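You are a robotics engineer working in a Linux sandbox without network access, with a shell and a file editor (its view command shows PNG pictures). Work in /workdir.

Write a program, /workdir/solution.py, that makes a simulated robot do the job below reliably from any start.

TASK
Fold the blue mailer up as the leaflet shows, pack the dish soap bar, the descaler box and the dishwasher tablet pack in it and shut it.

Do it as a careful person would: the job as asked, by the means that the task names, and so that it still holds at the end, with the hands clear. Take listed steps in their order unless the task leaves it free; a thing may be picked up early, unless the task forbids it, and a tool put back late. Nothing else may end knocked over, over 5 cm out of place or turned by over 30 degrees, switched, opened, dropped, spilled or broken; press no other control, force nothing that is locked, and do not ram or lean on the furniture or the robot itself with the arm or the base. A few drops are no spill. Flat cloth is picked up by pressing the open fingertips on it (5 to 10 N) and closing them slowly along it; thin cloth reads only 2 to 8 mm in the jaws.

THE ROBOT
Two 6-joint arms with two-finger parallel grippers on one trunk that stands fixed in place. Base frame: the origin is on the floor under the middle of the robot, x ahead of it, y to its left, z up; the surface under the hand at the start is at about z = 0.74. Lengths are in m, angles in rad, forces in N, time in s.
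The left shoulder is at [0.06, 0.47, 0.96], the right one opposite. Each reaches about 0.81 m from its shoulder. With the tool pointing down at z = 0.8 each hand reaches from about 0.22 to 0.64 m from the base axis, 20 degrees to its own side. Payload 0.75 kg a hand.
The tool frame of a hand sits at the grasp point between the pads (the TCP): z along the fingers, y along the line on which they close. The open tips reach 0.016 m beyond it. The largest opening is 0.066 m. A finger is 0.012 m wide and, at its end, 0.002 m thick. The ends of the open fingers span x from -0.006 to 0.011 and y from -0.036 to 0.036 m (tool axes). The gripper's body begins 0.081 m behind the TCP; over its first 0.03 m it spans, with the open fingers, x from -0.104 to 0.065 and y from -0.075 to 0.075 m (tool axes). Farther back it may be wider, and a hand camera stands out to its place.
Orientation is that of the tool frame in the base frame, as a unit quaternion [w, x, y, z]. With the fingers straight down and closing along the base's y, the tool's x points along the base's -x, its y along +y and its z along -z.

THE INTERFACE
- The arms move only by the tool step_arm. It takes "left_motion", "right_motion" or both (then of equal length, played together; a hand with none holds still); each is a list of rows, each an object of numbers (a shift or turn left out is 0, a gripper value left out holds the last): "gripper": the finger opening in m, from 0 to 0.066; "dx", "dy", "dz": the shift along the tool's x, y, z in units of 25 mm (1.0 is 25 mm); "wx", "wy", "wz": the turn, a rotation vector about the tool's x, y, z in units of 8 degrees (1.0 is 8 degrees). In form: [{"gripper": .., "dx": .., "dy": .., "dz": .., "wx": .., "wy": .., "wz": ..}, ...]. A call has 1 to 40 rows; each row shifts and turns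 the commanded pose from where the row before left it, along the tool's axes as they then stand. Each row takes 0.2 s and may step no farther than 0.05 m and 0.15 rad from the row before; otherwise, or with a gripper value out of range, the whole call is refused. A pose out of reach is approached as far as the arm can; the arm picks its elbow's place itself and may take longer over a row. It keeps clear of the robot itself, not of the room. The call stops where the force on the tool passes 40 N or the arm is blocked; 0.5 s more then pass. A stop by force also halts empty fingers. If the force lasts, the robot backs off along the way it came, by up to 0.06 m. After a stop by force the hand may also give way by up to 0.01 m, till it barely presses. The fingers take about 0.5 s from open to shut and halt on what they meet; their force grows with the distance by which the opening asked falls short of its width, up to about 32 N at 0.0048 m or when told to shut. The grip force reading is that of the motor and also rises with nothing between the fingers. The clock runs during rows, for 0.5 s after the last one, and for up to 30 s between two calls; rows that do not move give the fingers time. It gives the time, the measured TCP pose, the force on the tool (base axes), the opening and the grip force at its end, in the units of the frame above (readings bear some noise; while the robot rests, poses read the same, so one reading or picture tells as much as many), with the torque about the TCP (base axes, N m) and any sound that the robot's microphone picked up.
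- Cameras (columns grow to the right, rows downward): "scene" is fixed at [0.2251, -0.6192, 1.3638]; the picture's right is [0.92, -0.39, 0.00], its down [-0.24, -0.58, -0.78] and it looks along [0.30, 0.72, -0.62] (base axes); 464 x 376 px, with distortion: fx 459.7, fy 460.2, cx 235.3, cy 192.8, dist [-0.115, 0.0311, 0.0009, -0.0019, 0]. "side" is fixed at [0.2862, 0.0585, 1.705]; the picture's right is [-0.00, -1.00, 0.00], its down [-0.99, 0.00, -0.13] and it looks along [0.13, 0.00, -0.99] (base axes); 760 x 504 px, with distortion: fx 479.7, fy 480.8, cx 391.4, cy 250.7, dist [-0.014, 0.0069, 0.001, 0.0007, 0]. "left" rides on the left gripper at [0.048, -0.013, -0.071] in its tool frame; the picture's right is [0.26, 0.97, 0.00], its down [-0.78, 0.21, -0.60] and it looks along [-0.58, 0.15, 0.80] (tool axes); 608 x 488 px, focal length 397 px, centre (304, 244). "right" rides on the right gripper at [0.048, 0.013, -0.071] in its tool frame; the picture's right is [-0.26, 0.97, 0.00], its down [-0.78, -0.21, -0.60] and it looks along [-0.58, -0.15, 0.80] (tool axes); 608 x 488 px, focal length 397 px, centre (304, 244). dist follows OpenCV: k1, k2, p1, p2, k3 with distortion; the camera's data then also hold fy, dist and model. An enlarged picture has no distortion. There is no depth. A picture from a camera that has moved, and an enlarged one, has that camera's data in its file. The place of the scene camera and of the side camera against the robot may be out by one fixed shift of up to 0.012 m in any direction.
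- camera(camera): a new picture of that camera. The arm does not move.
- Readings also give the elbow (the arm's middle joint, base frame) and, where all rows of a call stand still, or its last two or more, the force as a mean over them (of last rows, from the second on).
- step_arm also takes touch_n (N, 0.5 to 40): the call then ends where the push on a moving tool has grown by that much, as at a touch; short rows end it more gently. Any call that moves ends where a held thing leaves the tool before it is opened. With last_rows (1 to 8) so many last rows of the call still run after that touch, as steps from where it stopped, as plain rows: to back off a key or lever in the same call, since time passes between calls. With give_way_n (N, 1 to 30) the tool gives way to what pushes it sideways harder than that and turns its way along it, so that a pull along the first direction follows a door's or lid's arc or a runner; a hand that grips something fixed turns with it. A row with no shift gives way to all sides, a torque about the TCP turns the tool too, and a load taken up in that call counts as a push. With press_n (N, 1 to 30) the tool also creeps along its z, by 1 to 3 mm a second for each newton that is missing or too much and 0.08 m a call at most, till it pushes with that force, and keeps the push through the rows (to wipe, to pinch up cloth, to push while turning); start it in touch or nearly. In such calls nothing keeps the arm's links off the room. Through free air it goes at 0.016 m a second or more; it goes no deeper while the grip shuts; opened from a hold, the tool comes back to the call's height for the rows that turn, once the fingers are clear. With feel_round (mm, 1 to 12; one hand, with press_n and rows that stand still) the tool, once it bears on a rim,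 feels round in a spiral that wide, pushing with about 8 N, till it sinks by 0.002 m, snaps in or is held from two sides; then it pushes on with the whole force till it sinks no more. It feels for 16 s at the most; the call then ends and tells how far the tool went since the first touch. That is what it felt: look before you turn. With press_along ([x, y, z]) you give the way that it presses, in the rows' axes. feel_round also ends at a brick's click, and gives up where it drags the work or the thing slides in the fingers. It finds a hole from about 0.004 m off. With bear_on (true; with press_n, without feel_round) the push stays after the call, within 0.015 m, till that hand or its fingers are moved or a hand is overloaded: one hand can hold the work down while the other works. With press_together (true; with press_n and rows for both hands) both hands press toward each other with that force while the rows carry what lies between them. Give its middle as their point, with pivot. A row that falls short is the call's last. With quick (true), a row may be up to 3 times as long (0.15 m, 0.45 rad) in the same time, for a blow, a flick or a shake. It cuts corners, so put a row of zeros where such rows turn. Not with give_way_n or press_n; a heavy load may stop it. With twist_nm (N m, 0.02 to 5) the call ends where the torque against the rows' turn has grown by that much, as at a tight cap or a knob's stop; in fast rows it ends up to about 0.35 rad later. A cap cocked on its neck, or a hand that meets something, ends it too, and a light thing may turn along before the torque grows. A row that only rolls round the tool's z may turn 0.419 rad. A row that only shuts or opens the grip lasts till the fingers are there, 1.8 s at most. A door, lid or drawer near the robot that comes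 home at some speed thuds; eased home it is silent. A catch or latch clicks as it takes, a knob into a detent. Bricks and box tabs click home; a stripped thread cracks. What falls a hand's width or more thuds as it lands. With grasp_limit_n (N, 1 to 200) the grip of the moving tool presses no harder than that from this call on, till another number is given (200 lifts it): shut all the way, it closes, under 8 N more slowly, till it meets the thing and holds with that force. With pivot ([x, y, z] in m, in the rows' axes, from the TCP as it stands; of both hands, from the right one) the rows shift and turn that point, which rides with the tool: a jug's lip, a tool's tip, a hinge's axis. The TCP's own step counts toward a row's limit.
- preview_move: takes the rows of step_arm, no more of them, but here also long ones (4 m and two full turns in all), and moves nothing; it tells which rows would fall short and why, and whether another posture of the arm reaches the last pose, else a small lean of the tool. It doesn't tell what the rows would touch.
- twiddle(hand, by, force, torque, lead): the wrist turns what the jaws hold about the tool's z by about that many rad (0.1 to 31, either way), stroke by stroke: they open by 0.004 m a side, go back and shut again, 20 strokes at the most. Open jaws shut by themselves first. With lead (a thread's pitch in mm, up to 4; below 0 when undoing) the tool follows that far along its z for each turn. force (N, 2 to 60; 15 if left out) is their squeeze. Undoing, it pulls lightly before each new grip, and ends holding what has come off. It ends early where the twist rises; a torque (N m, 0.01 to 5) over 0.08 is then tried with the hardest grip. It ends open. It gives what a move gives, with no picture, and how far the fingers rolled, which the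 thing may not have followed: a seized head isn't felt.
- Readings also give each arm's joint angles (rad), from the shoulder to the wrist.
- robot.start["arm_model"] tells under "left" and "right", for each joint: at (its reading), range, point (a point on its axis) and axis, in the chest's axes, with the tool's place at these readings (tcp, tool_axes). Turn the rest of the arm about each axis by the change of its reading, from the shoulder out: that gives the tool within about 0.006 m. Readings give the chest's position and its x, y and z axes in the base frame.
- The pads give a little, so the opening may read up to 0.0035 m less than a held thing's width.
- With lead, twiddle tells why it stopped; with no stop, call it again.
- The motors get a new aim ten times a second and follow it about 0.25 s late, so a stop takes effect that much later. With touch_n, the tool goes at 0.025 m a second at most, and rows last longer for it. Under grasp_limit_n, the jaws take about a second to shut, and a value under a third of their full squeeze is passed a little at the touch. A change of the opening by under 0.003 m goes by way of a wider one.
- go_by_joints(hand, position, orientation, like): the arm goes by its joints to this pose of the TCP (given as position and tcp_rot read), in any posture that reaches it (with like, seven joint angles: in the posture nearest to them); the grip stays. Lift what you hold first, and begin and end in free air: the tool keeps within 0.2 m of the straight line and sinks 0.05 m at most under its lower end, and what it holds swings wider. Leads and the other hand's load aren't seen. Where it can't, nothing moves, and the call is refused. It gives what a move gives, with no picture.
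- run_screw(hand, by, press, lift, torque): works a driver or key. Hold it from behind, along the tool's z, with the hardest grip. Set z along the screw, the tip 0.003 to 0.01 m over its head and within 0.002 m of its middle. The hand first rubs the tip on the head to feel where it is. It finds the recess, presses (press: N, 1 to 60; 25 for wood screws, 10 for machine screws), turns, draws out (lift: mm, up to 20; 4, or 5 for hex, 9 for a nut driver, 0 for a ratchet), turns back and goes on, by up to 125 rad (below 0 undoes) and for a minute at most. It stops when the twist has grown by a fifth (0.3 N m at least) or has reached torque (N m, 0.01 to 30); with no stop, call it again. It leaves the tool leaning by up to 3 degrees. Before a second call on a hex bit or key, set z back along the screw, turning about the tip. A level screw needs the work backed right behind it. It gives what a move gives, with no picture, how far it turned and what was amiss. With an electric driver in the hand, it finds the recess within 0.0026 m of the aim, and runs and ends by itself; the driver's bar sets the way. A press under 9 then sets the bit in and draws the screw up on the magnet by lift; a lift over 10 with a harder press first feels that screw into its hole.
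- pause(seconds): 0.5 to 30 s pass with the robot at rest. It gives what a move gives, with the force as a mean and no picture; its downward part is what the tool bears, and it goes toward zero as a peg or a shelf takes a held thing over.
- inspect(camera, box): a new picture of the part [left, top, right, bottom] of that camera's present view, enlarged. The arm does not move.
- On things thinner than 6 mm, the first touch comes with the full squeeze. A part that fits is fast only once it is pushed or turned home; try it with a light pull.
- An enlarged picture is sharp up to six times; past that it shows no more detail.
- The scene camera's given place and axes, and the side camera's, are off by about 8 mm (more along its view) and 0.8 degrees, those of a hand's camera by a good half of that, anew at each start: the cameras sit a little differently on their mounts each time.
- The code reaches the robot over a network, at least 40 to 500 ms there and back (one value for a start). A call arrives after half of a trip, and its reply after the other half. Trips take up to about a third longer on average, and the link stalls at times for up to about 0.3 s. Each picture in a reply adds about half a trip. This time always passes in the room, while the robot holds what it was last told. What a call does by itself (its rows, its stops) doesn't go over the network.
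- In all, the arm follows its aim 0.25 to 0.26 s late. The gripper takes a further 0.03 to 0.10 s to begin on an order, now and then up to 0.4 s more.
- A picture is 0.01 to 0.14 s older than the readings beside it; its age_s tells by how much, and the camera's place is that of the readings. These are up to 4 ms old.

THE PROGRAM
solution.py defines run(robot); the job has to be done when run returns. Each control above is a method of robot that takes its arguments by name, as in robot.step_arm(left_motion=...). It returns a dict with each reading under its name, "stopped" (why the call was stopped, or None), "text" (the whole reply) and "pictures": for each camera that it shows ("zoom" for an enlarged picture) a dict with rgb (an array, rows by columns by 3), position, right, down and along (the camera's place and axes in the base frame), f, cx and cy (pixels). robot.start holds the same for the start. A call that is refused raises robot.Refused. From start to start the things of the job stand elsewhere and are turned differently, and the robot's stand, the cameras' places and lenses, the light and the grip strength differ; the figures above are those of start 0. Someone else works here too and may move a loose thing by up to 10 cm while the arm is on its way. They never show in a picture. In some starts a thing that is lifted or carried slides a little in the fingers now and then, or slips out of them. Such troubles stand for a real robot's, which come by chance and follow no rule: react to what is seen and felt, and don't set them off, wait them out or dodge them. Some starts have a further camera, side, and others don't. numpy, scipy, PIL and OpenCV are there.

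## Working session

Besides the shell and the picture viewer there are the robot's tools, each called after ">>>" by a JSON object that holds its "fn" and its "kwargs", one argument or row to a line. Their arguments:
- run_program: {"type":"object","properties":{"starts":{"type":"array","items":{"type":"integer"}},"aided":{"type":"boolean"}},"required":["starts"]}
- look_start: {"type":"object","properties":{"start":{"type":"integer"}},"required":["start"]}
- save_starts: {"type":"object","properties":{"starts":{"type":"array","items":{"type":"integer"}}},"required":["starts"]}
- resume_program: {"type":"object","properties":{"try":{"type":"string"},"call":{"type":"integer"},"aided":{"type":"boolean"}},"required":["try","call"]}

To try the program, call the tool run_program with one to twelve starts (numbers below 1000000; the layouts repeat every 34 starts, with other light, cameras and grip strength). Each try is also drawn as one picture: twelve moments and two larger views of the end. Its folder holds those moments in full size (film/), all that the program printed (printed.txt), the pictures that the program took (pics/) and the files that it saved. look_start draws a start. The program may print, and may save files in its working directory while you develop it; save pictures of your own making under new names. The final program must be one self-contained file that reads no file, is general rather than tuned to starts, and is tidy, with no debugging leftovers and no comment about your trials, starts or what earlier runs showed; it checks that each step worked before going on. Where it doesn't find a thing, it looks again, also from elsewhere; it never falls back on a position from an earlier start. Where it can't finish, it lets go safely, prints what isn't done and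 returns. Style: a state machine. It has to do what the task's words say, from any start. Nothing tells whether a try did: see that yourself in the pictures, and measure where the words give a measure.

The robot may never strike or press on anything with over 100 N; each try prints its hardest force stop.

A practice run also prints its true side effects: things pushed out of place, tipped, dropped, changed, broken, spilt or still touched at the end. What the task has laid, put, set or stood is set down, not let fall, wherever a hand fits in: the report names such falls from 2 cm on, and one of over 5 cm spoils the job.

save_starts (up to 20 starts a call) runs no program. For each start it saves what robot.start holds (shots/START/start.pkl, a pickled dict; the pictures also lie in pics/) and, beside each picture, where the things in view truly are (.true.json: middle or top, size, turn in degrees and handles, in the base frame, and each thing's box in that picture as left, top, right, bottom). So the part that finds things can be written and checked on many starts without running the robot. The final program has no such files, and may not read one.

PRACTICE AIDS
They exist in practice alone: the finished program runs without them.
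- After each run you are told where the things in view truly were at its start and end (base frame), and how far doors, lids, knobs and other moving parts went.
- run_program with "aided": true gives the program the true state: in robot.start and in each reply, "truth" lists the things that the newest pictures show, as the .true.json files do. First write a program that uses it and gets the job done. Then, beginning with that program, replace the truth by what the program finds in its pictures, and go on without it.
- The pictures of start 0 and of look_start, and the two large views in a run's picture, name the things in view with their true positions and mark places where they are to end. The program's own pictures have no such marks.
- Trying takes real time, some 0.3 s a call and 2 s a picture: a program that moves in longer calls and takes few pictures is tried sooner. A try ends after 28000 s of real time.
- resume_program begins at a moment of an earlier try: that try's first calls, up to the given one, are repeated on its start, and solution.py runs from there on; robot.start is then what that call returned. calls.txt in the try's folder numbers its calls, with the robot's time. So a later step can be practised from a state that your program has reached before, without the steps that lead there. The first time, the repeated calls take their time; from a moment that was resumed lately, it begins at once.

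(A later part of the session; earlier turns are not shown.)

```bash
cd /workdir; ls dev/final tools; wc -l dev/final/*.py; cat dev/final/80_worker.py
```

```text
dev/final:
10_geometry.py
20_arm.py
30_mailer.py
40_view.py
50_calibration.py
52_tracking.py
55_items.py
60_room.py
70_body.py
75_poses.py
80_worker.py
90_job.py

tools:
build.py
des.py
dry.py
ed.py
env.sh
ev.py
fl.py
geo.py
icol.py
lg.py
lib.py
mk.py
mock.py
mont.py
ov.py
pl.py
plot.py
pr.sh
show.py
tr.py
   124 dev/final/10_geometry.py
   189 dev/final/20_arm.py
   131 dev/final/30_mailer.py
   160 dev/final/40_view.py
    81 dev/final/50_calibration.py
   125 dev/final/52_tracking.py
    88 dev/final/55_items.py
    55 dev/final/60_room.py
   120 dev/final/70_body.py
   224 dev/final/75_poses.py
   205 dev/final/80_worker.py
   720 dev/final/90_job.py
  2222 total
# ---------------------------------------------------------------- working on the mailer

class Worker:
    """Moves the hands round the mailer without touching anything, holds it, and keeps track of it."""

    CLEARANCE = 18
    PINCHED = ("front wall", "tuck flap")
    FIXED = 0.3
    SURVEY = [((0, 0.3, -1), (1, 0.7, 0), (440, 10), 380), ((0, 0.25, -1), (1, 0, 0), (560, 100), 380),
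              ((0, 0, -1), (1, 0, 0), (510, 280), 380), ((0, 0.35, -1), (0, -1, 0), (350, 290), 330),
              ((-0.4, 0, -1), (1, 0, 0), (340, 280), 330), ((0, 0.6, -1), (0.3, 1, 0), (350, 40), 380)]
    LOOKS = [[((-0.3, 1, -0.55), (1, 0, 0), (25, 40, 50), 260), ((-0.3, 1, -1), (1, 0, 0), (25, 40, 50), 280)],
             [((0, 0.45, -1), (1, 0.3, 0), (0, 60, 20), 270), ((0, 0.7, -1), (1, 0, 0), (0, 60, 20), 300)]]

    def __init__(self, robot):
        self.body = Body(robot)
        self.arms = self.body.arms
        self.room, self.mailer, self.items = Room(), None, things_to_pack()
        self.holds = {LEFT: None, RIGHT: None}
        self.measured, self.doubts = dict.fromkeys(NAMES, 0.0), dict.fromkeys(NAMES, self.FIXED)

    def surroundings(self, side, without=None):
        points = [self.arms[-side].shape(self.arms[-side].joints)]
        points += [item.points() for item in self.items if item.frame is not None and item is not without]
        return cKDTree(np.vstack(points + ([self.mailer.points()] if self.mailer else [])))

    def clearance(self, side, q, grip, surroundings):
        points = self.arms[side].shape(q, grip)
        nearest = surroundings.query(points, distance_upper_bound=60)[0].min()
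        return min(self.room.clearance(points), points[:, 2].min() + 3, nearest)

    def is_free(self, side, T, grip, margin, without=None):
        q = self.arms[side].posture(T)
        return q is not None and q[4] > 0.25 and self.clearance(side, q, grip, self.surroundings(side, without)) > margin

    def rest_pose(self, side):
        return pose(axes_from(np.array([0, -0.2 * side, -1]), -X), [370, side * 330, 270])

    def route(self, side, target, grip):
        """The shortest joint path to target that keeps clear of everything."""
        arm, around = self.arms[side], self.surroundings(side)

        def near(T):
            poses = shift(z=60) @ T, T @ shift(z=-70), shift(y=80 * side, z=30) @ T, shift(z=130) @ T
            return [[]] + [[q] for q in map(arm.posture, poses) if q is not None]

        ends = [arm.goal, arm.posture(target)]
        if ends[1] is None:
            raise Trouble(f"the {arm.name} arm cannot reach {np.round(target[:3, 3])}")
        slack = [(arm.pose_at(q)[:3, 3], min(self.clearance(side, q, g, around) for g in grips))
                 for q, grips in zip(ends, ([arm.grip, grip], [grip]))]
        legs = {}

        def margin(a, b):
            key = a.tobytes(), b.tobytes()
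            if key not in legs:
                margins = []
                for q in np.linspace(a, b, int(np.abs((b - a) * [5, 5, 4, 2, 2, 1]).max() / 0.2) + 3)[1:]:
                    place = arm.pose_at(q)[:3, 3]
                    wanted = min([self.CLEARANCE] + [room - 3 + 0.2 * np.linalg.norm(place - at) for at, room in slack])
                    margins.append(self.clearance(side, q, grip, around) - wanted)
                legs[key] = min(margins)
            return legs[key]

        routes = [[ends[0], *away, *middle, *toward, ends[1]] for away, middle, toward
                  in itertools.product(near(arm.aim), ([], [arm.posture(self.rest_pose(side))]), near(target))]
        routes.sort(key=lambda path: np.abs(np.diff(path, axis=0) * [3, 3, 3, 1, 1, 1]).max(1).sum() + 0.1 * len(path))
        for tolerance in (0, 5, 10):
            for path in routes:
                if all(margin(a, b) >= -tolerance for a, b in zip(path, path[1:])):
                    return path[1:]
        raise Trouble(f"the {arm.name} hand has no free way to {np.round(target[:3, 3])}")

    def travel(self, side, target, grip):
        arm = self.arms[side]
        self.body.play({side: self.route(side, target, grip)}, {side: grip})
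        self.body.true_up(side, may_anchor=not self.holds[-side])

    def reach(self, side, T, grip):
        self.travel(side, self.mailer.frame @ T, grip)

    def approach(self, side, T, grip):
        """Reach toward the mailer; if the other hand does not hold it, see that it is still there."""
        frame, other = self.mailer.frame, self.arms[-side]
        gap = cKDTree(other.shape(other.joints)).query(apply(frame @ T, hand_points(side, grip)))[0].min()
        if gap < 40 and not self.holds[-side]:
            self.park(-side)
        self.reach(side, T, grip)
        if not self.holds[-side]:
            self.measure()
            if not is_near(frame, self.mailer.frame, 10, 5):
                raise Trouble("the mailer has been moved")
            if self.mailer.angles["base"] > 65:
                raise Trouble("the mailer lies on its back")

    def go(self, side, poses, grip=None, load=None, **how):
        """Move a hand in straight lines through poses in the mailer's frame."""
        frame = self.mailer.frame
        self.body.move({side: [frame @ T for T in poses]}, grips={} if grip is None else {side: grip},
                       loads={} if load is None else {side: frame[:3, :3] @ load}, **how)

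    def aim(self, side):
        return inverse(self.mailer.frame) @ self.arms[side].aim

    def press(self, side, name, T, force, grip=OPEN):
        """Hold the mailer down with the fingertips."""
        self.release(side)
        self.approach(side, shift(z=35 + 70 * sin(self.mailer.angles["base"])) @ T, grip)
        self.expect({"base": 0}, self.FIXED)
        self.go(side, [shift(z=7) @ T])
        self.body.settle(side)
        self.holds[side] = name
        self.go(side, [T], pace=3)
        self.go(side, [T], load=-force * Z)

    def pinch(self, side, name, T, approach, force):
        """Take hold of a panel and bear down on it."""
        self.release(side)
        self.approach(side, approach @ T, 50)
        self.go(side, [T])
        self.body.settle(side)
        self.holds[side] = name
        self.go(side, [T, T], grip=0)
        if not self.is_holding(side, name):
            raise Trouble(f"the {SIDES[side]} hand did not get hold of the {name}")
        self.go(side, [T], load=-force * Z)

    def is_holding(self, side, name):
        return self.holds[side] == name and (name not in self.PINCHED or 1 < self.arms[side].opening < 5)

    def withdraw(self, side, grip):
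        """Let go and draw back. While its back wall is low, a free mailer tips over onto it."""
        arm = self.arms[side]
        self.body.move({side: [arm.aim] * 2}, grips={side: grip}, loads={side: np.zeros(3)})
        self.holds[side] = None
        homeward = unit(arm.points[1] - arm.aim[:3, 3])
        ways = [shift(*35 * (Z - arm.aim[:3, 2] + share * homeward)) @ arm.aim for share in (0, 0.5, 1, 1.5)]
        self.body.move({side: [next((T for T in ways if arm.posture(T) is not None), ways[-1])]})
        if self.mailer and not self.holds[-side] and 10 < self.mailer.angles["back"] < 60:
            self.expect({"base": self.mailer.angles["back"]})

    def release(self, side):
        if self.holds[side]:
            self.withdraw(side, 50 if self.holds[side] in self.PINCHED else self.arms[side].grip)

    def park(self, side):
        """Let go, and take a hand out of the way."""
        self.release(side)
        if not is_near(self.arms[side].aim, self.rest_pose(side), 20, 10):
            self.travel(side, self.rest_pose(side), OPEN)

    def rest(self):
        self.park(RIGHT)
        self.park(LEFT)

    def survey_views(self, distance=1.0):
        """Pictures of the whole table from high up, by both hands and by the fixed cameras."""
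        views = []
        for direction, housing, (x, y), reach in self.SURVEY:
            for side, arm in self.arms.items():
                T = viewpoint(arm, direction, housing, np.array([x, side * y, 0]), reach * distance)
                if self.is_free(side, T, OPEN, self.CLEARANCE):
                    self.travel(side, T, OPEN)
                    views.append(self.body.hand_view(side))
        self.rest()
        return views + [self.body.fixed_view(name) for name in self.body.fixed]

    def look(self, side, choices):
        """A picture from the first of some viewpoints that the hand can take, in a list; else an empty list."""
        for direction, housing, (x, out, z), distance in choices:
            target = apply(self.mailer.frame, [x, side * out, z])
            T = viewpoint(self.arms[side], direction, housing, target, distance)
            if self.is_free(side, T, OPEN, self.CLEARANCE):
                self.travel(side, T, OPEN)
                return [self.body.hand_view(side)]
        return []

    def fixed_views(self, radius=190):
        return [self.body.fixed_view(name, apply(self.mailer.frame, [20, 0, 50]), radius) for name in self.body.fixed]

    def expect(self, angles, doubt=30):
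        """Note the angles that the next moves should leave, and how far from them the creases may be."""
        self.mailer = self.mailer.changed(**angles)
        self.doubts |= dict.fromkeys(angles, doubt)

    def measure(self, *lookers):
        """Look at the mailer, with these free hands too, and bring its pose and its angles up to date."""
        views = [view for side in lookers for choices in self.LOOKS for view in self.look(side, choices)]
        views += [self.body.hand_view(side) for side, arm in self.arms.items()
                  if side not in lookers and arm.grip > 30 and not len(arm.held)]
        self.mailer = self.track(views + self.fixed_views())
        self.measured, self.doubts = self.mailer.angles, {name: min(doubt, 4) for name, doubt in self.doubts.items()}
        return self.measured

    def track(self, views):
        tracker = Tracker(views, self.mailer.frame[:3, 3])
        mailer = tracker.fit(self.mailer, self.measured, self.doubts)
        if tracker.misfit(mailer) > 0.13:
            tracker = Tracker(views + self.fixed_views(330), self.mailer.frame[:3, 3])
            mailer = max(mailer, tracker.fit(tracker.search(self.mailer), self.measured, self.doubts), key=tracker.cover)
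        if tracker.misfit(mailer) > 0.3:
            raise Trouble("the mailer does not look as it should")
        return mailer
```

```bash
cd /workdir; cat dev/final/90_job.py
```

```text
# ---------------------------------------------------------------- the job

class Job(Worker):
    """A state machine. Each state does one step and tells whether it saw it done; if not, the step is tried again."""

    TRIES = 4
    CALIBRATION = [((0, 0.2, -1), (1, 0, 0), (70, 40, 0), 260), ((0, 0.2, -1), (1, 0, 0), (0, 130, 0), 190),
                   ((-0.3, 0.1, -1), (1, 1, 0), (90, 80, 0), 220), ((0, 0.35, -1), (0, 1, 0), (30, 40, 0), 280),
                   ((0, 0, -1), (0, 1, 0), (100, 80, 0), 210), ((0.25, 0.15, -1), (-1, 0, 0), (20, 100, 0), 210),
                   ((0, 1, -2), (-1, 1, 0), (0, 90, 0), 270), ((0, 1, -1.2), (-1, 0, -0.3), (20, 70, 0), 270),
                   ((-0.3, 1, -0.7), (-1, 0, -1), (10, 80, 0), 270), ((0, 1, -0.4), (-1, 0, -1), (10, 70, 0), 280),
                   ((0, 1, -0.75), (0, 0, -1), (30, 110, 0), 260), ((0, 1, -0.5), (1, 0, -1), (60, 80, 0), 250),
                   ((0, 1, -0.65), (1, 0, 0), (10, 60, 0), 290), ((0, 1, -1), (1, 0, 0), (50, 40, 0), 260)]
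    HOLDS = {"stand back": (LEFT, "left flap"), "stand front": (LEFT, "left flap"), "right": (LEFT, "front wall"),
             "left": (RIGHT, "front wall"), "closing": (RIGHT, "front wall")}
    LOCKED = {"outer": 89.6, "top": 81, "inner": 98.3, "front ear": 89, "back ear": 89}
    STATES = {
        "survey the table": ("survey",),
        "lay the blank straight": ("place_blank",),
        "calibrate": ("calibrate",),
        "lift the front wall": ("lift_wall", FRONT),
        "lift the back wall": ("lift_wall", BACK),
        "stand the back wall up": ("stand_back_wall",),
        "stand the front wall up": ("stand_front_wall",),
        "fold the right ears in": ("fold_ears", RIGHT),
        "raise the right wall": ("raise_side", RIGHT),
        "lock the right wall": ("lock_side", RIGHT),
        "fold the left ears in": ("fold_ears", LEFT),
        "raise the left wall": ("raise_side", LEFT),
        "lock the left wall": ("lock_side", LEFT),
        "set the box down": ("place_box",),
        "pack the descaler box": ("pack", 0),
        "pack the tablet pack": ("pack", 1),
        "pack the soap bar": ("pack", 2),
        "fold the left wing": ("fold_wing", LEFT),
        "fold the right wing": ("fold_wing", RIGHT),
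        "fold the tuck flap": ("fold_tuck",),
        "shut the lid": ("shut",)}
    NEXT = dict(zip(STATES, [*STATES, "done"][1:]))

    def __init__(self, robot):
        super().__init__(robot)
        self.state, self.tries = "survey the table", 0
        self.places, self.pried = {}, set()

    def run(self):
        while self.state != "done":
            if self.step(self.state):
                self.state, self.tries = self.NEXT[self.state], 0
            else:
                self.tries += 1
                if self.tries == self.TRIES:
                    return self.give_up()

    def step(self, state):
        method, *arguments = self.STATES[state]
        try:
            return getattr(self, method)(*arguments)
        except Trouble as trouble:
            print(f"{state}: {trouble}")
            self.recover()
            return False

    def recover(self):
        """Let go of everything, and see afresh how the mailer stands."""
        for side in sorted(SIDES, key=lambda side: self.holds[side] is not None):
            try:
                if self.holds[side] in self.items:
                    self.put_back(side, self.holds[side])
                else:
                    self.withdraw(side, OPEN)
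            except Trouble as trouble:
                print(f"while letting go: {trouble}")
        try:
            self.rest()
            if self.mailer:
                self.doubts = {name: 10 if doubt == 4 else doubt for name, doubt in self.doubts.items()}
                self.doubts["base"] = max(self.mailer.angles["back"] / 2.4, self.FIXED)
                self.measure(RIGHT)
        except Trouble as trouble:
            print(f"while looking at the mailer: {trouble}")

    def give_up(self):
        self.recover()
        states = list(self.STATES)
        print("Not done:", ", ".join(states[states.index(self.state):]))

    # ------------------------------------------------------------ getting ready

    def survey(self):
        views = self.survey_views(1 - 0.08 * self.tries)
        frame = find_blank(views)
        if frame is None:
            return False
        frame = self.calibrate_on(views, frame, 1)
        if frame is None:
            return False
        self.room.find_edges(views, frame)
        for item in self.items:
            item.frame = item.search(views, self.room, (470, 10), (260, 430))
        if any(item.frame is None for item in self.items):
            return False
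        self.mailer = Mailer(frame)
        self.room.find_obstacles(views, np.vstack([self.mailer.points()] + [item.points() for item in self.items]))
        self.choose_places()
        return True

    def choose_places(self):
        for stage, *neighbours in (["left"], ["closing", "left"], ["stand back", "left"], ["lift front", "stand back"],
                                   ["lift back", "lift front", "stand back"], ["stand front", "stand back", "left"],
                                   ["right", "stand front", "left"]):
            self.places[stage] = self.choose_place(stage, [self.places[name] for name in neighbours])

    def calibrate_on(self, views, frame, least):
        frame, agreeing = calibrate(self.arms, views, frame)
        self.body.fixed_poses |= {view.source: view.pose for view in views if view.joints is None and agreeing[view.source]}
        self.agreeing = agreeing  # DEV
        return frame if min(agreeing[name] for name in SIDES.values()) >= least else None

    def choose_place(self, stage, preferred):
        """A place for the mailer at which the hands have room for a stage; a preferred one, if that will do."""
        def within_reach(frame):
            for index, (side, T, _) in enumerate(poses):
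                if not self.arms[side].is_easy(frame @ T):
                    poses.insert(0, poses.pop(index))
                    return False
            return True

        poses, hands, card = list(STAGES[stage]), hands_in(stage), card_in(stage)
        places = grid(np.arange(265, 440, 10), np.arange(-170, 111, 10), np.arange(-30, 31, 10)).reshape(-1, 3)
        middle = np.mean([place_of(frame) for frame in preferred[:1]] * 2 + [[365, 10, 0]], axis=0)
        costs = np.linalg.norm((places - middle) * [1, 1, 4], axis=1)
        frames = preferred + [on_table(*place) for place in places[np.argsort(costs)]]
        frames = [frame for frame in frames if self.room.on_table(apply(frame, [[-85, -125, 0], [-85, 125, 0]])).all()]
        spare = [min(self.room.clearance(apply(frame, hands)) - 17, self.room.clearance(apply(frame, card)) - 7) for frame in frames]
        lacking = np.minimum(spare + 4 * (np.arange(len(frames)) < len(preferred)), 0)
        for index in np.argsort(-lacking, kind="stable"):
            if lacking[index] > -25 and within_reach(frames[index]):
                return frames[index]
        raise Trouble(f"there is no room for the {stage} stage")

    def work_area(self, stages):
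        """The part of the table that the mailer and the hands pass over in some stages."""
        card = apply(inverse(self.mailer.frame), self.mailer.points()[::3])
        frames, points = [self.mailer.frame] + [self.places[stage] for stage in stages], []
        for stage, start, place in zip(stages, frames, frames[1:]):
            points += [apply(frame, card) for frame in line(start, place, 10, 0.04)]
            points += [apply(place @ T, hand_points(side, grip)) for side, T, grip in STAGES[stage]]
        points = np.vstack(points)
        return cKDTree(points[points[:, 2] < 28, :2])

    def make_room(self, stage):
        """Put aside the things that would be in the way of a stage; if possible, out of the way of all later ones too."""
        stages = list(STAGES)[list(STAGES).index(stage):]
        for item in self.items:
            if not item.packed and item.lies_in(self.work_area(stages if stage == "lift front" else [stage])):
                self.put_aside(item, *self.get_over(item), stages)

    def place_blank(self):
        self.bring_to("lift front")
        return self.is_placed("lift front")

    def is_placed(self, stage):
        frame, place = self.mailer.frame, self.places[stage]
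        room, best = (self.room.clearance(apply(T, hands_in(stage))) for T in (frame, place))
        leeway = 3 if all(item.packed for item in self.items) else 1
        return (is_near(frame, place, 12 * leeway, 4 * leeway) and room > min(best, 10) - 8
                and all(self.arms[side].posture(frame @ T) is not None for side, T, _ in STAGES[stage]))

    def drag_poses(self, stage):
        """For each hand that can follow the mailer to its place for a stage, where its shut fingers are to press."""
        def is_clear(side, T, frame):
            hand = apply(T, hand_points(side, 0))
            return (self.arms[side].is_easy(T) and self.room.clearance(hand) > 5
                    and raised.query(apply(inverse(frame), hand), distance_upper_bound=20)[0].min() > 12)

        raised, start, end = self.mailer.changed(np.eye(4), base=0).raised(), self.mailer.frame, self.places[stage]
        spots = [(0, 130), (0, 190), (0, 90), (-20, 170), (20, 170), (-75, 100), (150, 100)]
        poses = {}
        for side, (x, out), lean in itertools.product(SIDES, spots[:7 if self.mailer.angles["front"] < 10 else 5], (20, 35)):
            first, last = (shift(*apply(frame, [x, side * out, 0])) @ pressing(side, 0, 0, CARD, lean) for frame in (start, end))
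            if side not in poses and all(is_clear(side, *way) for way in ((shift(z=35) @ first, start), (first, start), (last, end))):
                poses[side] = inverse(start) @ first
        return poses

    def drag(self, stage):
        """Press on the flat parts and draw the mailer toward its place, stretch by stretch, till a finger has slid too far."""
        def fingers():
            return np.array([apply(inverse(self.mailer.frame) @ self.arms[side].pose, FINGERTIP) for side in poses])

        poses = self.drag_poses(stage)
        if not poses:
            raise Trouble("neither hand can draw the mailer to its place")
        self.rest()
        for side, T in poses.items():
            self.press(side, "card", T, 14, 0)
        start = fingers()
        for _ in range(6):
            frames = line(self.mailer.frame, self.places[stage], 12, 0.05)
            moves = np.array([apply(frame, fingers()) - apply(self.mailer.frame, fingers()) for frame in frames])
            moves = moves[np.linalg.norm(moves, axis=2).max(1) < 75]
            self.body.move({side: [self.arms[side].aim] for side in poses},
                           loads={side: 4 * move / max(np.linalg.norm(move), 8) - 14 * Z for side, move in zip(poses, moves[-1])})
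            self.body.move({side: [shift(*move) @ self.arms[side].aim for move in moves[:, index]] for index, side in enumerate(poses)})
            self.mailer = self.mailer.changed(frames[len(moves) - 1])
            self.measure()
            self.slid = fingers() - start  # DEV
            if is_near(self.mailer.frame, self.places[stage], 6, 2) or np.abs(fingers() - start).max() > 18:
                break
        self.rest()
        self.measure(RIGHT)

    def carry(self, side, stage):
        """Take the mailer to its place for a stage, with the hand that pinches its front wall."""
        self.park(-side)
        grip, load = self.aim(side), self.arms[side].load
        self.go(side, [shift(z=4) @ grip], load=0 * Z)
        self.body.move({side: [frame @ shift(z=4) @ grip for frame in line(self.mailer.frame, self.places[stage], 10, 0.04)]})
        self.mailer = self.mailer.changed(self.places[stage])
        self.go(side, [grip], load=load)
        self.measure(-side)

    def bring_to(self, stage):
        """Clear the place for a stage and take the mailer there, as far as that can be done without a new pinch."""
        self.make_room(stage)
        for side in SIDES:
            if self.is_holding(side, "front wall") and not self.is_placed(stage):
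                self.carry(side, stage)
        for _ in range(3 if stage in FLAT_STAGES else 0):
            if not self.is_placed(stage):
                self.drag(stage)

    def hold(self, stage):
        """Have the mailer at its place for a stage, and held as that stage needs it."""
        side, name = self.HOLDS[stage]
        self.bring_to(stage)
        if not self.is_holding(side, name):
            self.release(side)
            self.release(-side)
            if name == "front wall":
                self.measure(side)
                self.pinch(side, name, on_front_wall(side, np.clip(self.mailer.angles["front"], 85, 90)), shift(-3, 32 * side, 60), 12)
            else:
                self.press(side, name, ON_LEFT_FLAP, 20)
            self.measure(-side)
            if name == "front wall":
                self.bring_to(stage)

    def calibrate(self):
        self.measure()
        views = self.fixed_views(260)
        for side in SIDES:
            for choice in self.CALIBRATION:
                views += self.look(side, [choice])
            self.park(side)
        frame = self.calibrate_on(views + self.fixed_views(260), self.mailer.frame, 6)
        if frame is not None:
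            self.mailer = Mailer(frame)
        return frame is not None

    # ------------------------------------------------------------ the end walls

    def get_under_ear(self, end):
        """Lift the right ear of an end wall by its edge till it stays ajar, and slide a finger under it."""
        def tip():
            return -apply(inverse(self.mailer.frame) @ self.arms[RIGHT].pose, FINGERTIP - OPEN / 2 * Y)[1]

        finger, name = partial(prying, end), f"right {ENDS[end]} ear"
        self.press(LEFT, "end wall", on_end_wall(end), 20, 30)
        self.reach(RIGHT, finger(EAR_END + 16, 45), OPEN)
        self.go(RIGHT, [finger(EAR_END + 10, 8)])
        self.body.settle(RIGHT, 2)
        for _ in range(4):
            if name in self.pried:
                self.go(RIGHT, [finger(EAR_END + 7, 4.3), finger(EAR_END - 9, 4)], pace=4, load=1.5 * Y)
                if tip() < EAR_END - 3.5:
                    return
                self.go(RIGHT, [finger(EAR_END + 6, 4.3)], load=0 * Z)
            self.go(RIGHT, [finger(EAR_END + 6, 4), finger(EAR_END + 4, 1.5)], pace=3)
            self.go(RIGHT, [finger(EAR_END, 1)], pace=1, load=4 * Y - 1 * Z)
            self.go(RIGHT, [finger(EAR_END, 1)] * 4, load=8.5 * Y - 3 * Z)
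            self.pried.add(name)
            self.expect({name: 13})
            crease = tip() - 41
            self.go(RIGHT, [finger(crease + 41 * cos(a), 0.8 + 41 * sin(a)) for a in np.linspace(7.6, 38, 5)], load=[0, 4.5, -2.5])
            self.go(RIGHT, [finger(EAR_END + 5, 20), finger(EAR_END + 12, 10), finger(EAR_END + 10, 6)], load=0 * Z)
< truncated lines 287-434 >
... return True
        return False

    def place_box(self):
        if not self.is_placed("closing"):
            self.hold("closing")
        return self.is_placed("closing")

    # ------------------------------------------------------------ the things to pack

    def can_grasp(self, side, item, T, margin):
        poses, hand = (T, T @ OVER_ITEM, T @ shift(z=-40)), hand_points(side, OPEN)
        return (all(self.arms[side].is_easy(way) for way in poses[:2]) and self.room.clearance(apply(T, hand)) > margin
                and self.mailer.raised().query(np.vstack([apply(way, hand) for way in poses]))[0].min() > 15
                and all(self.is_free(side, way, OPEN, 2, item) for way in poses))

    def best_grasp(self, item, frame, leans=(PACKING_LEAN, 0, -25, 35), margin=6):
        """The best way (side, the thing's frame, lean) to take a thing that lies at frame, or None."""
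        ways = itertools.product(leans, sorted(SIDES, key=lambda side: -side * frame[1, 3]),
                                 sorted((frame, frame @ turn(Z, 180)), key=lambda way: -way[0, 0]))
        return next(((side, way, lean) for lean, side, way in ways if self.can_grasp(side, item, way @ across_item(lean), margin)), None)

    def beside(self, item):
        return cKDTree(np.vstack([other.points() for other in self.items if other is not item] + [self.mailer.points()]))

    def free_place(self, side, item, lean, stages):
        """The nearest good place for a thing, out of the way for as many of the stages as possible."""
        others = self.beside(item)
        places = grid(np.arange(225, 660, 15), np.arange(-480, self.room.rack + 130, 15), np.arange(-180, 180, 30)).reshape(-1, 3)
        places = places[np.argsort(np.linalg.norm(places[:, :2] - item.frame[:2, 3], axis=1) + 0.2 * np.abs(places[:, 2]))]
        outline = item.points(np.eye(4))[::3]
        for count, leans in [(count, [PACKING_LEAN]) for count in range(len(stages), 0, -1)] + [(1, [lean])]:
            area = self.work_area(stages[:count])
            if lean == PACKING_LEAN and not item.lies_in(area):
                return item.frame
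            for place in places[area.query(places[:, :2], distance_upper_bound=50)[0] > 38]:
                frame = on_table(*place)
                points = apply(frame, outline)
                if (self.room.on_table(points, 15).all() and self.room.clearance(points) > 20
                        and area.query(points[:, :2], distance_upper_bound=30)[0].min() > 20
                        and others.query(points, distance_upper_bound=40)[0].min() > 30
                        and self.can_grasp(side, item, frame @ across_item(lean), 14)
                        and self.best_grasp(item, frame, leans, 14)):
                    return frame
        raise Trouble(f"there is no free place for the {item.name}")

    def find_again(self, item):
        self.rest()
        frame = item.search(self.survey_views(), self.room, (470, 10), (260, 430))
        if frame is None:
            raise Trouble(f"the {item.name} is not to be seen")
        item.frame = frame

    def sight_item(self, side, item):
        """Look at a thing from where the hand is; tells whether it still lies where it was thought to."""
        view = self.body.hand_view(side)
        frame = item.sight(view, item.frame)
        if frame is None:
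            views = [view] + [self.body.fixed_view(name) for name in self.body.fixed]
            frame = item.search(views, self.room, item.frame[:2, 3], (130, 130))
        if frame is None:
            self.find_again(item)
            return False
        frame = frame @ turn(Z, 180 * (frame[:3, 0] @ item.frame[:3, 0] < 0))
        still, item.frame = is_near(frame, item.frame, 10, 12), frame
        return still

    def draw_in(self, item):
        """Press on a thing that the fingers cannot get round, and draw it to where they can."""
        def touching(heading, lean):
            toward = np.array([cos(heading), sin(heading), 0])
            return fingertips(item.frame[:3, 3] + (item.size[2] + 1) * Z, -sin(lean) * toward - cos(lean) * Z, -toward)

        def choose():
            others = self.beside(item)
            for distance, way in itertools.product(range(40, 161, 20), range(0, 360, 30)):
                move = shift(distance * cos(way), distance * sin(way))
                points = np.vstack([item.points(frame) for frame in line(item.frame, move @ item.frame, 20)])
                if (self.room.on_table(points, 15).all() and self.room.clearance(points) > 8 and others.query(points)[0].min() > 8
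                        and self.best_grasp(item, shift(*-0.3 * move[:3, 3]) @ move @ item.frame)
                        and self.best_grasp(item, move @ item.frame, margin=14)):
                    for side, *slant in itertools.product(SIDES, range(90, 320, 20), (15, 35)):
                        poses = [step @ touching(*slant) for step in (shift(z=70), np.eye(4), move)]
                        if all(self.arms[side].is_easy(T) and self.is_free(side, T, 24, 10, item) for T in poses):
                            return side, slant, move
            raise Trouble(f"the {item.name} cannot be reached")

        side, slant, move = choose()
        self.travel(side, shift(z=70) @ touching(*slant), OPEN)
        if self.sight_item(side, item):
            T = touching(*slant)
            self.body.move({side: [shift(z=8) @ T]}, grips={side: 24})
            self.body.move({side: [T]}, 4, loads={side: -5 * Z})
            self.body.move({side: [move @ T]}, 10)
            self.withdraw(side, 24)
            item.frame = move @ item.frame

    def get_over(self, item):
        """Bring a hand over a thing and see where exactly it lies; gives the hand's side and its lean."""
        for _ in range(4):
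            self.rest()
            if grasp := self.best_grasp(item, item.frame):
                side, item.frame, lean = grasp
                self.travel(side, item.frame @ across_item(lean) @ OVER_ITEM, OPEN)
                if self.sight_item(side, item):
                    return side, lean
            else:
                self.draw_in(item)
        raise Trouble(f"no hand got over the {item.name}")

    def has_item(self, side, item):
        return -4 < self.arms[side].opening - item.size[1] < 2.5

    def pick_up(self, side, item, lean):
        arm, T = self.arms[side], item.frame @ across_item(lean)
        self.body.move({side: [T @ shift(z=-28)]})
        self.body.settle(side)
        self.body.move({side: [T]}, 10)
        self.body.move({side: [T]}, grips={side: 0})
        if not self.has_item(side, item):
            raise Trouble(f"the {arm.name} hand did not get hold of the {item.name}")
        arm.grip, arm.held, self.holds[side] = item.size[1], item.points(inverse(across_item(lean))), item
        item.origin, item.lean, item.frame, item.slide = item.frame, lean, None, np.eye(4)
        item.taken = item.lettering(self.body.hand_view(side), arm.pose @ inverse(across_item(lean)))
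        self.body.move({side: [shift(z=35) @ T]})

    def bring_over(self, side, item, frame, offset):
        """Carry a thing to an offset from a place, and see how it sits in the fingers now."""
        arm = self.arms[side]
        self.body.play({side: self.route(side, shift(*offset) @ frame @ across_item(item.lean), arm.grip)})
        arm.learn()
        if not self.has_item(side, item):
            raise Trouble(f"the {item.name} has slipped out of the fingers")
        slide = item.slide_in(self.body.hand_view(side), arm.pose @ inverse(across_item(item.lean)))
        if slide is None:
            raise Trouble(f"the {item.name} has slid far in the fingers")
        item.slide = slide

    def set_down(self, side, item, frame, height):
        corners = apply(item.slide, item.corners())
        arm, T = self.arms[side], frame @ shift(x=-corners[:, 0].mean(), z=-corners[:, 2].min()) @ across_item(item.lean)
        self.body.move({side: [shift(z=height) @ T]})
        self.body.settle(side)
        self.body.move({side: [shift(z=3) @ T]}, 10)
        self.body.move({side: [arm.aim] * 2}, grips={side: item.size[1] + 7})
        arm.held, self.holds[side], item.frame = arm.held[:0], None, frame
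        self.body.move({side: [shift(z=height) @ T]})

    def put_back(self, side, item):
        """After trouble with a thing in the hand: set it down where it came from, or see where it fell."""
        arm = self.arms[side]
        if self.has_item(side, item):
            self.body.move({side: [shift(z=max(90 - arm.aim[2, 3], 0)) @ arm.aim]})
            self.body.play({side: self.route(side, shift(z=35) @ item.origin @ across_item(item.lean), arm.grip)})
            self.set_down(side, item, item.origin, 35)
        else:
            arm.held, self.holds[side], item.frame = arm.held[:0], None, item.origin
            self.withdraw(side, item.size[1] + 7)
            self.find_again(item)

    def put_aside(self, item, side, lean, stages):
        frame = self.free_place(side, item, lean, stages)
        if frame is not item.frame:
            self.pick_up(side, item, lean)
            self.bring_over(side, item, frame, 45 * Z)
            self.set_down(side, item, frame, 25)
        self.rest()

    def is_inside(self, item):
        return (np.abs(apply(inverse(self.mailer.frame) @ item.frame, item.corners())[:, :2]) < [HALF_DEPTH + 3, HALF_WIDTH]).all()

    def berth(self, item):
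        """A thing's place in the box: on top of any that have come to lie there."""
        frame = self.mailer.frame @ shift(*item.berth)
        below = cKDTree(item.points(frame)[:, :2])
        layers = sum(other.packed and other.berth[2] == CARD and other is not item
                     and (below.query(other.points()[:, :2])[0] < 4).mean() > 0.2 for other in self.items)
        return frame

    def pack(self, index):
        item = self.items[index]
        self.rest()
        self.measure(RIGHT if index == 1 else LEFT)
        if not self.is_inside(item):
            side, lean = self.get_over(item)
            if lean != PACKING_LEAN:
                self.put_aside(item, side, lean, ["closing"])
                side, lean = self.get_over(item)
            if lean != PACKING_LEAN:
                return False
            self.pick_up(side, item, lean)
            frame = self.mailer.frame
            self.bring_over(side, item, frame @ shift(*item.berth), 95 * Z - 25 * frame[:3, 0])
            above = self.arms[side].aim
            self.measure()
            if not is_near(frame, self.mailer.frame, 15, 8):
                raise Trouble("the mailer has been moved")
            self.set_down(side, item, self.mailer.frame @ shift(*item.berth), 70)
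            self.body.move({side: [above]})
            if not item.shows_in(self.body.hand_view(side)):
                self.find_again(item)
            self.rest()
        item.packed = self.is_inside(item)
        return item.packed

    # ------------------------------------------------------------ the lid

    def hold_tuck(self, side):
        """Pinch the tuck flap, with the box at its place and the lid upright; gives the flap's angle."""
        if not self.is_holding(side, "tuck flap"):
            self.release(-side)
            self.measure(side)
            if not self.is_placed("closing"):
                self.hold("closing")
                self.release(RIGHT)
            angles = self.mailer.angles
            T = on_tuck(side, angles["tuck"], max(angles["back"] + 0.6 * angles["lid"] + 2, 84))
            self.pinch(side, "tuck flap", T, shift(*-100 * T[:3, 2]), 0)
            self.go(side, [on_tuck(side, angles["tuck"])], load=-7 * Z)
            self.expect({"back": 88, "lid": 1}, 5)
            self.measure(-side)
        return self.mailer.angles["tuck"]

    def fold_wing(self, side):
        name = SIDES[side] + " wing"
        self.hold_tuck(-side)
        self.reach(side, way_to_wing(side), 0)
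        self.go(side, [behind_wing(side, -20)])
        self.expect({name: 99}, 50)
        self.go(side, [behind_wing(side, a) for a in np.linspace(-5, 170, 13)])
        self.body.pause(3)
        self.go(side, [behind_wing(side, a) for a in np.linspace(155, 70, 7)] + [shift(y=80 * side) @ behind_wing(side, 70)])
        return self.measure(side)[name] > 88

    def fold_tuck(self):
        start = self.hold_tuck(LEFT)
        self.expect({"tuck": 53}, 30)
        self.go(LEFT, [on_tuck(LEFT, a) for a in np.linspace(start, 84, 11)[1:]])
        self.body.pause(3)
        self.go(LEFT, [on_tuck(LEFT, a) for a in np.linspace(75, 52, 4)], load=0 * Z)
        self.go(LEFT, [on_tuck(LEFT, 52)] * 2, grip=24)
        self.holds[LEFT] = None
        self.go(LEFT, [on_tuck(LEFT, 52) @ shift(z=-100)])
        return self.measure(RIGHT)["tuck"] > 40

    def lead_tuck_in(self, slope, tuck, back):
        """Press the tuck flap square to the lid, and lower the lid till the flap is behind the front wall."""
        self.reach(RIGHT, shift(z=30) @ astride_tuck(slope, tuck - 12, 54, back), 54)
        self.go(RIGHT, [astride_tuck(slope, tuck - 12, 54, back)])
        self.body.settle(RIGHT)
        self.expect({"lid": 40, "tuck": 65}, 40)
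        self.go(RIGHT, [astride_tuck(slope + 3 * s, tuck + (108 - tuck) * s, 54, back + (85 - back) * s)
                        for s in np.linspace(0, 1, 8)], pace=5, load=-3 * Z)
        way = [astride_tuck(s, np.interp(s, [57, 69], [107, 104])) for s in np.linspace(slope + 14, 69, 5)]
        self.go(RIGHT, way[:1], grip=43, gradual=True, pace=4)
        for index, T in enumerate(way[1:], 1):
            self.go(RIGHT, [T], pace=5)
            if index > 2 and self.arms[RIGHT].pose[2, 3] > self.arms[RIGHT].aim[2, 3] + 2.5:
                self.go(RIGHT, way[index - 1:0:-1], pace=8)
                self.withdraw(RIGHT, OPEN)
                return False
        self.go(RIGHT, [on_lid(75, 85, 47, 10, 56)], grip=47)
        self.go(RIGHT, [on_lid(75, 85, radius=56)], grip=OPEN, gradual=True, pace=3)
        return True

    def shut(self):
        self.press(LEFT, "rim", ON_RIM, 14, 40)
        angles = self.measure(RIGHT)
        slope = angles["back"] + angles["lid"] - 90
        if slope > 62:
            self.reach(RIGHT, shift(z=25) @ on_lid(min(angles["lid"], 79), 86), OPEN)
        elif not self.lead_tuck_in(slope, angles["tuck"], angles["back"]):
            return False
        self.expect({"lid": 91, "tuck": 88}, 50)
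        self.expect({"back": 90}, 4)
        self.go(RIGHT, [on_lid(*angles) for angles in ((79, 86), (83, 87), (87, 88), (89, 89), (90, 90))], load=-12 * Z)
        self.body.pause(3)
        self.go(RIGHT, [shift(z=2) @ on_lid(90, 90)], load=0 * Z)
        self.go(RIGHT, [shift(z=25) @ on_lid(90, 90)], pace=5)
        self.rest()
        angles = self.measure(RIGHT)
        self.rest()
        return angles["back"] + angles["lid"] > 174


def run(robot):
    Job(robot).run()
```

```bash
cd /workdir; sed -n 285,437p dev/final/90_job.py
```

```text
            self.go(RIGHT, [finger(crease + 41 * cos(a), 0.8 + 41 * sin(a)) for a in np.linspace(7.6, 38, 5)], load=[0, 4.5, -2.5])
            self.go(RIGHT, [finger(EAR_END + 5, 20), finger(EAR_END + 12, 10), finger(EAR_END + 10, 6)], load=0 * Z)
        raise Trouble(f"no finger got under the {name}")

    def lift_wall(self, end):
        """Slide a finger in under an end wall, by way of its right ear, and heave it up."""
        under = partial(under_wall, end)
        name, peak, rest = ENDS[end], *((62, 30) if end == BACK else (80, 48))
        self.bring_to("lift " + name)
        if self.mailer.angles[name] < 10:
            self.get_under_ear(end)
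            self.press(LEFT, "base", ON_BASE, 20, 52)
        else:
            self.press(LEFT, "base", ON_BASE, 20, 52)
            self.reach(RIGHT, under(8, 150), OPEN)
            self.go(RIGHT, [under(5, 115)], pace=7)
        self.expect({name: rest})
        self.go(RIGHT, [under(3.5, 101), under(3, 86)], pace=7, load=2 * Y)
        self.go(RIGHT, [under(2, 80), under(2, 76), under(2, 75)], load=5 * Y)
        self.go(RIGHT, [under(4, 75), under(6, 74)], load=3 * (Y + Z))
        self.go(RIGHT, [under(a, 74) for a in range(10, peak + 1, 10)], load=[-3 * end * sin(peak), 0, 3 * cos(peak)])
        self.body.pause(3)
        self.go(RIGHT, [under(a, 74) for a in np.arange(peak - 10, peak / 2 - 15, -10)], load=0 * Z)
        self.go(RIGHT, [under(peak / 2 - 14, 150)])
        return self.measure(RIGHT)[name] > 0.75 * rest

    def overbend(self, end, peak, force):
        """Press an end wall far past upright, so that it springs back to upright."""
        def push(angle):
            return np.array([-end * sin(angle + 10), 0, cos(angle + 10)])

        self.expect({ENDS[end]: 87} | {f"{side} {ENDS[end]} ear": -20 for side in SIDES.values()})
        self.go(RIGHT, [against_wall(end, 138)], load=4 * push(138))
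        self.go(RIGHT, [against_wall(end, a) for a in np.linspace(141, peak, 6)], load=force * push(peak))
        self.body.pause(3)
        self.go(RIGHT, [against_wall(end, peak - 11)], load=0 * Z)

    def stand_back_wall(self):
        self.hold("stand back")
        start = max(self.mailer.angles["back"] - 13, 14)
        self.reach(RIGHT, behind_lid(start + 10, out=165), 0)
        self.go(RIGHT, [behind_lid(start, out=160), behind_lid(start)])
        self.expect({"back": 122, "lid": 7})
        self.go(RIGHT, [behind_lid(a) for a in [*np.arange(start + 10, 126, 10), 130]], pace=30)
        self.measure()
        self.go(RIGHT, [behind_lid(130 + 4 * s, 155 - 102 * s, 52 - 97 * s ** 2, 24 + 26 * s, -20 * s)
                        for s in np.linspace(0, 1, 9)[1:]])
        self.overbend(BACK, 156, 21)
        self.expect({"lid": 1}, 10)
        self.go(RIGHT, [against_wall(BACK, a) for a in (135, 120, 105)]
                + [behind_lid(80, 56, -25, 46, -20), behind_lid(40, 85, 45, 42, -10), behind_lid(40, 85, 160, 42)])
        return self.measure(RIGHT)["back"] > 82

    def stand_front_wall(self):
        on_wall = partial(against_wall, FRONT)
        self.hold("stand front")
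        start = self.mailer.angles["front"] - 24
        self.reach(RIGHT, shift(z=80) @ on_wall(start), 0)
        self.go(RIGHT, [on_wall(start)])
        self.expect({"front": 128}, 10)
        self.go(RIGHT, [on_wall(a) for a in np.linspace(start + 10, 130, 10)], load=2 * X)
        self.measure()
        self.overbend(FRONT, 154, 17.5)
        self.go(RIGHT, [on_wall(a) for a in range(135, 60, -10)] + [shift(z=70) @ on_wall(65)], pace=30)
        return self.measure(RIGHT)["front"] > 82

    # ------------------------------------------------------------ the side walls

    def fold_ears(self, side):
        self.hold(SIDES[side])
        ears = {end: f"{SIDES[side]} {ENDS[end]} ear" for end in (FRONT, BACK)}
        for end, name in ears.items():
            if self.mailer.angles[name] < 75:
                approach, *way = way_to_ear(side, end)
                self.reach(side, approach, 0)
                self.go(side, way)
                self.expect({name: 81}, 50)
                self.go(side, [behind_ear(side, end, a) for a in np.linspace(-35, 143 + 6 * self.tries, 14)])
                self.body.pause(3)
                self.go(side, [behind_ear(side, end, a) for a in np.linspace(127, 60, 7)]
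                        + [shift(0, 60 * side, 30) @ behind_ear(side, end, 60)])
        angles = self.measure(side)
        return min(angles[name] for name in ears.values()) > 75 - 5 * self.tries

    def raise_side(self, side):
        """Tilt the mailer, bring a finger under the side flap, and fold the flap up and over."""
        def rolling(angle):
            return at_flap(side, (81.5 - 50 * sin(angle) + 2 * cos(angle), 66 + 50 * cos(angle) + 2 * sin(angle)), 33, OPEN / 2)

        name, under = SIDES[side], partial(under_flap, side)
        self.hold(name)
        grip, frame = self.aim(-side), self.mailer.frame
        self.reach(side, under(0, 1, 75, 25), OPEN)
        self.go(-side, [tilted(side, share) @ grip for share in (0.25, 0.5, 0.75, 1)], load=-1 * Z)
        self.go(side, [under(0, 1, 58, -32), under(0, 1, 0, -32)])
        self.expect({name + " outer": 42, name + " top": 25})
        shares = np.linspace(1, 0, 9)[1:]
        self.body.move({-side: [frame @ tilted(side, share) @ grip for share in shares],
                        side: [frame @ under(55 - 71 * share, share) for share in shares]}, 100, loads={-side: -12 * Z})
        self.go(side, [under(a, radius=116) for a in np.linspace(60, 88, 5)])
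        self.go(side, [rolling(a) for a in np.linspace(10, 70, 5)])
        self.go(side, [rolling(a) for a in np.linspace(55, 10, 4)] + [under(a, radius=116) for a in (80, 70, 60)]
                + [at_flap(side, place, 33, OPEN / 2) for place in ((190, 110), (200, 130))], pace=30)
        if side == RIGHT:
            self.nudge_back_wall()
        return self.measure(side)[name + " outer"] > 30

    def nudge_back_wall(self):
        self.reach(RIGHT, beside_lid(105, 135), OPEN)
        self.expect({"back": 82}, 10)
        self.go(RIGHT, [beside_lid(105, 52)], pace=30)
        self.go(RIGHT, [beside_lid(24, 52)], pace=10)
        self.go(RIGHT, [beside_lid(75, 52), beside_lid(75, 140)], pace=30)

    def lock_side(self, side):
        """Roll the inner wall down inside, pinch both walls together and push the tab into its slot."""
        def inside(angle):
            top = np.interp(angle, [120, 165], [88, 84])
            return on_flap(90, top, angle - top, 54)

        name, pinching = SIDES[side], partial(across_side_wall, side)
        self.hold(name)
        if self.mailer.angles[name + " outer"] < 30 and not self.raise_side(side):
            return False
        if side == RIGHT and self.mailer.angles["back"] < 81:
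            self.nudge_back_wall()
        self.reach(side, at_flap(side, (192, 98), 68, -OPEN / 2), OPEN)
        self.body.settle(side)
        self.body.clicked = False
        self.expect({name + " outer": 90, name + " top": 82, name + " inner": 98}, 50)
        self.go(side, rolling_in(side))
        self.go(side, [at_flap(side, inside(120 + 42 * s), 84 + 6 * s, -(OPEN - 36 * s) / 2) for s in np.linspace(0, 1, 8)[1:]],
                grip=30, gradual=True)
        for _ in range(2):
            self.go(side, [pinching(12)] * 2, grip=0, load=0 * Z, grasp_limit_n=200)
            for z, force in ((10, 8), (7, 13)):
                if not self.body.clicked:
                    self.go(side, [pinching(z)] * 2, grip=0, load=-force * Z, grasp_limit_n=10)
            if self.body.clicked:
                break
            self.go(side, [pinching(12, 73, 16)] * 2, grip=16, load=0 * Z)
        self.body.move({side: [self.arms[side].pose]}, grips={side: 0}, loads={side: -5 * Z}, grasp_limit_n=200)
        self.go(side, [pinching(20)] * 2, grip=45, load=0 * Z)
        self.go(side, [shift(x=-10) @ pinching(100, 78)])
        locked = {f"{name} {part}": angle for part, angle in self.LOCKED.items()}
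        self.expect(locked, 4 if self.body.clicked else 50)
        angles = self.measure(side)
        if all(abs(angles[part] - angle) < 12 for part, angle in locked.items()) and (self.body.clicked or self.tries > 0):
            self.expect(locked, self.FIXED)
            return True
        return False

    def place_box(self):
```

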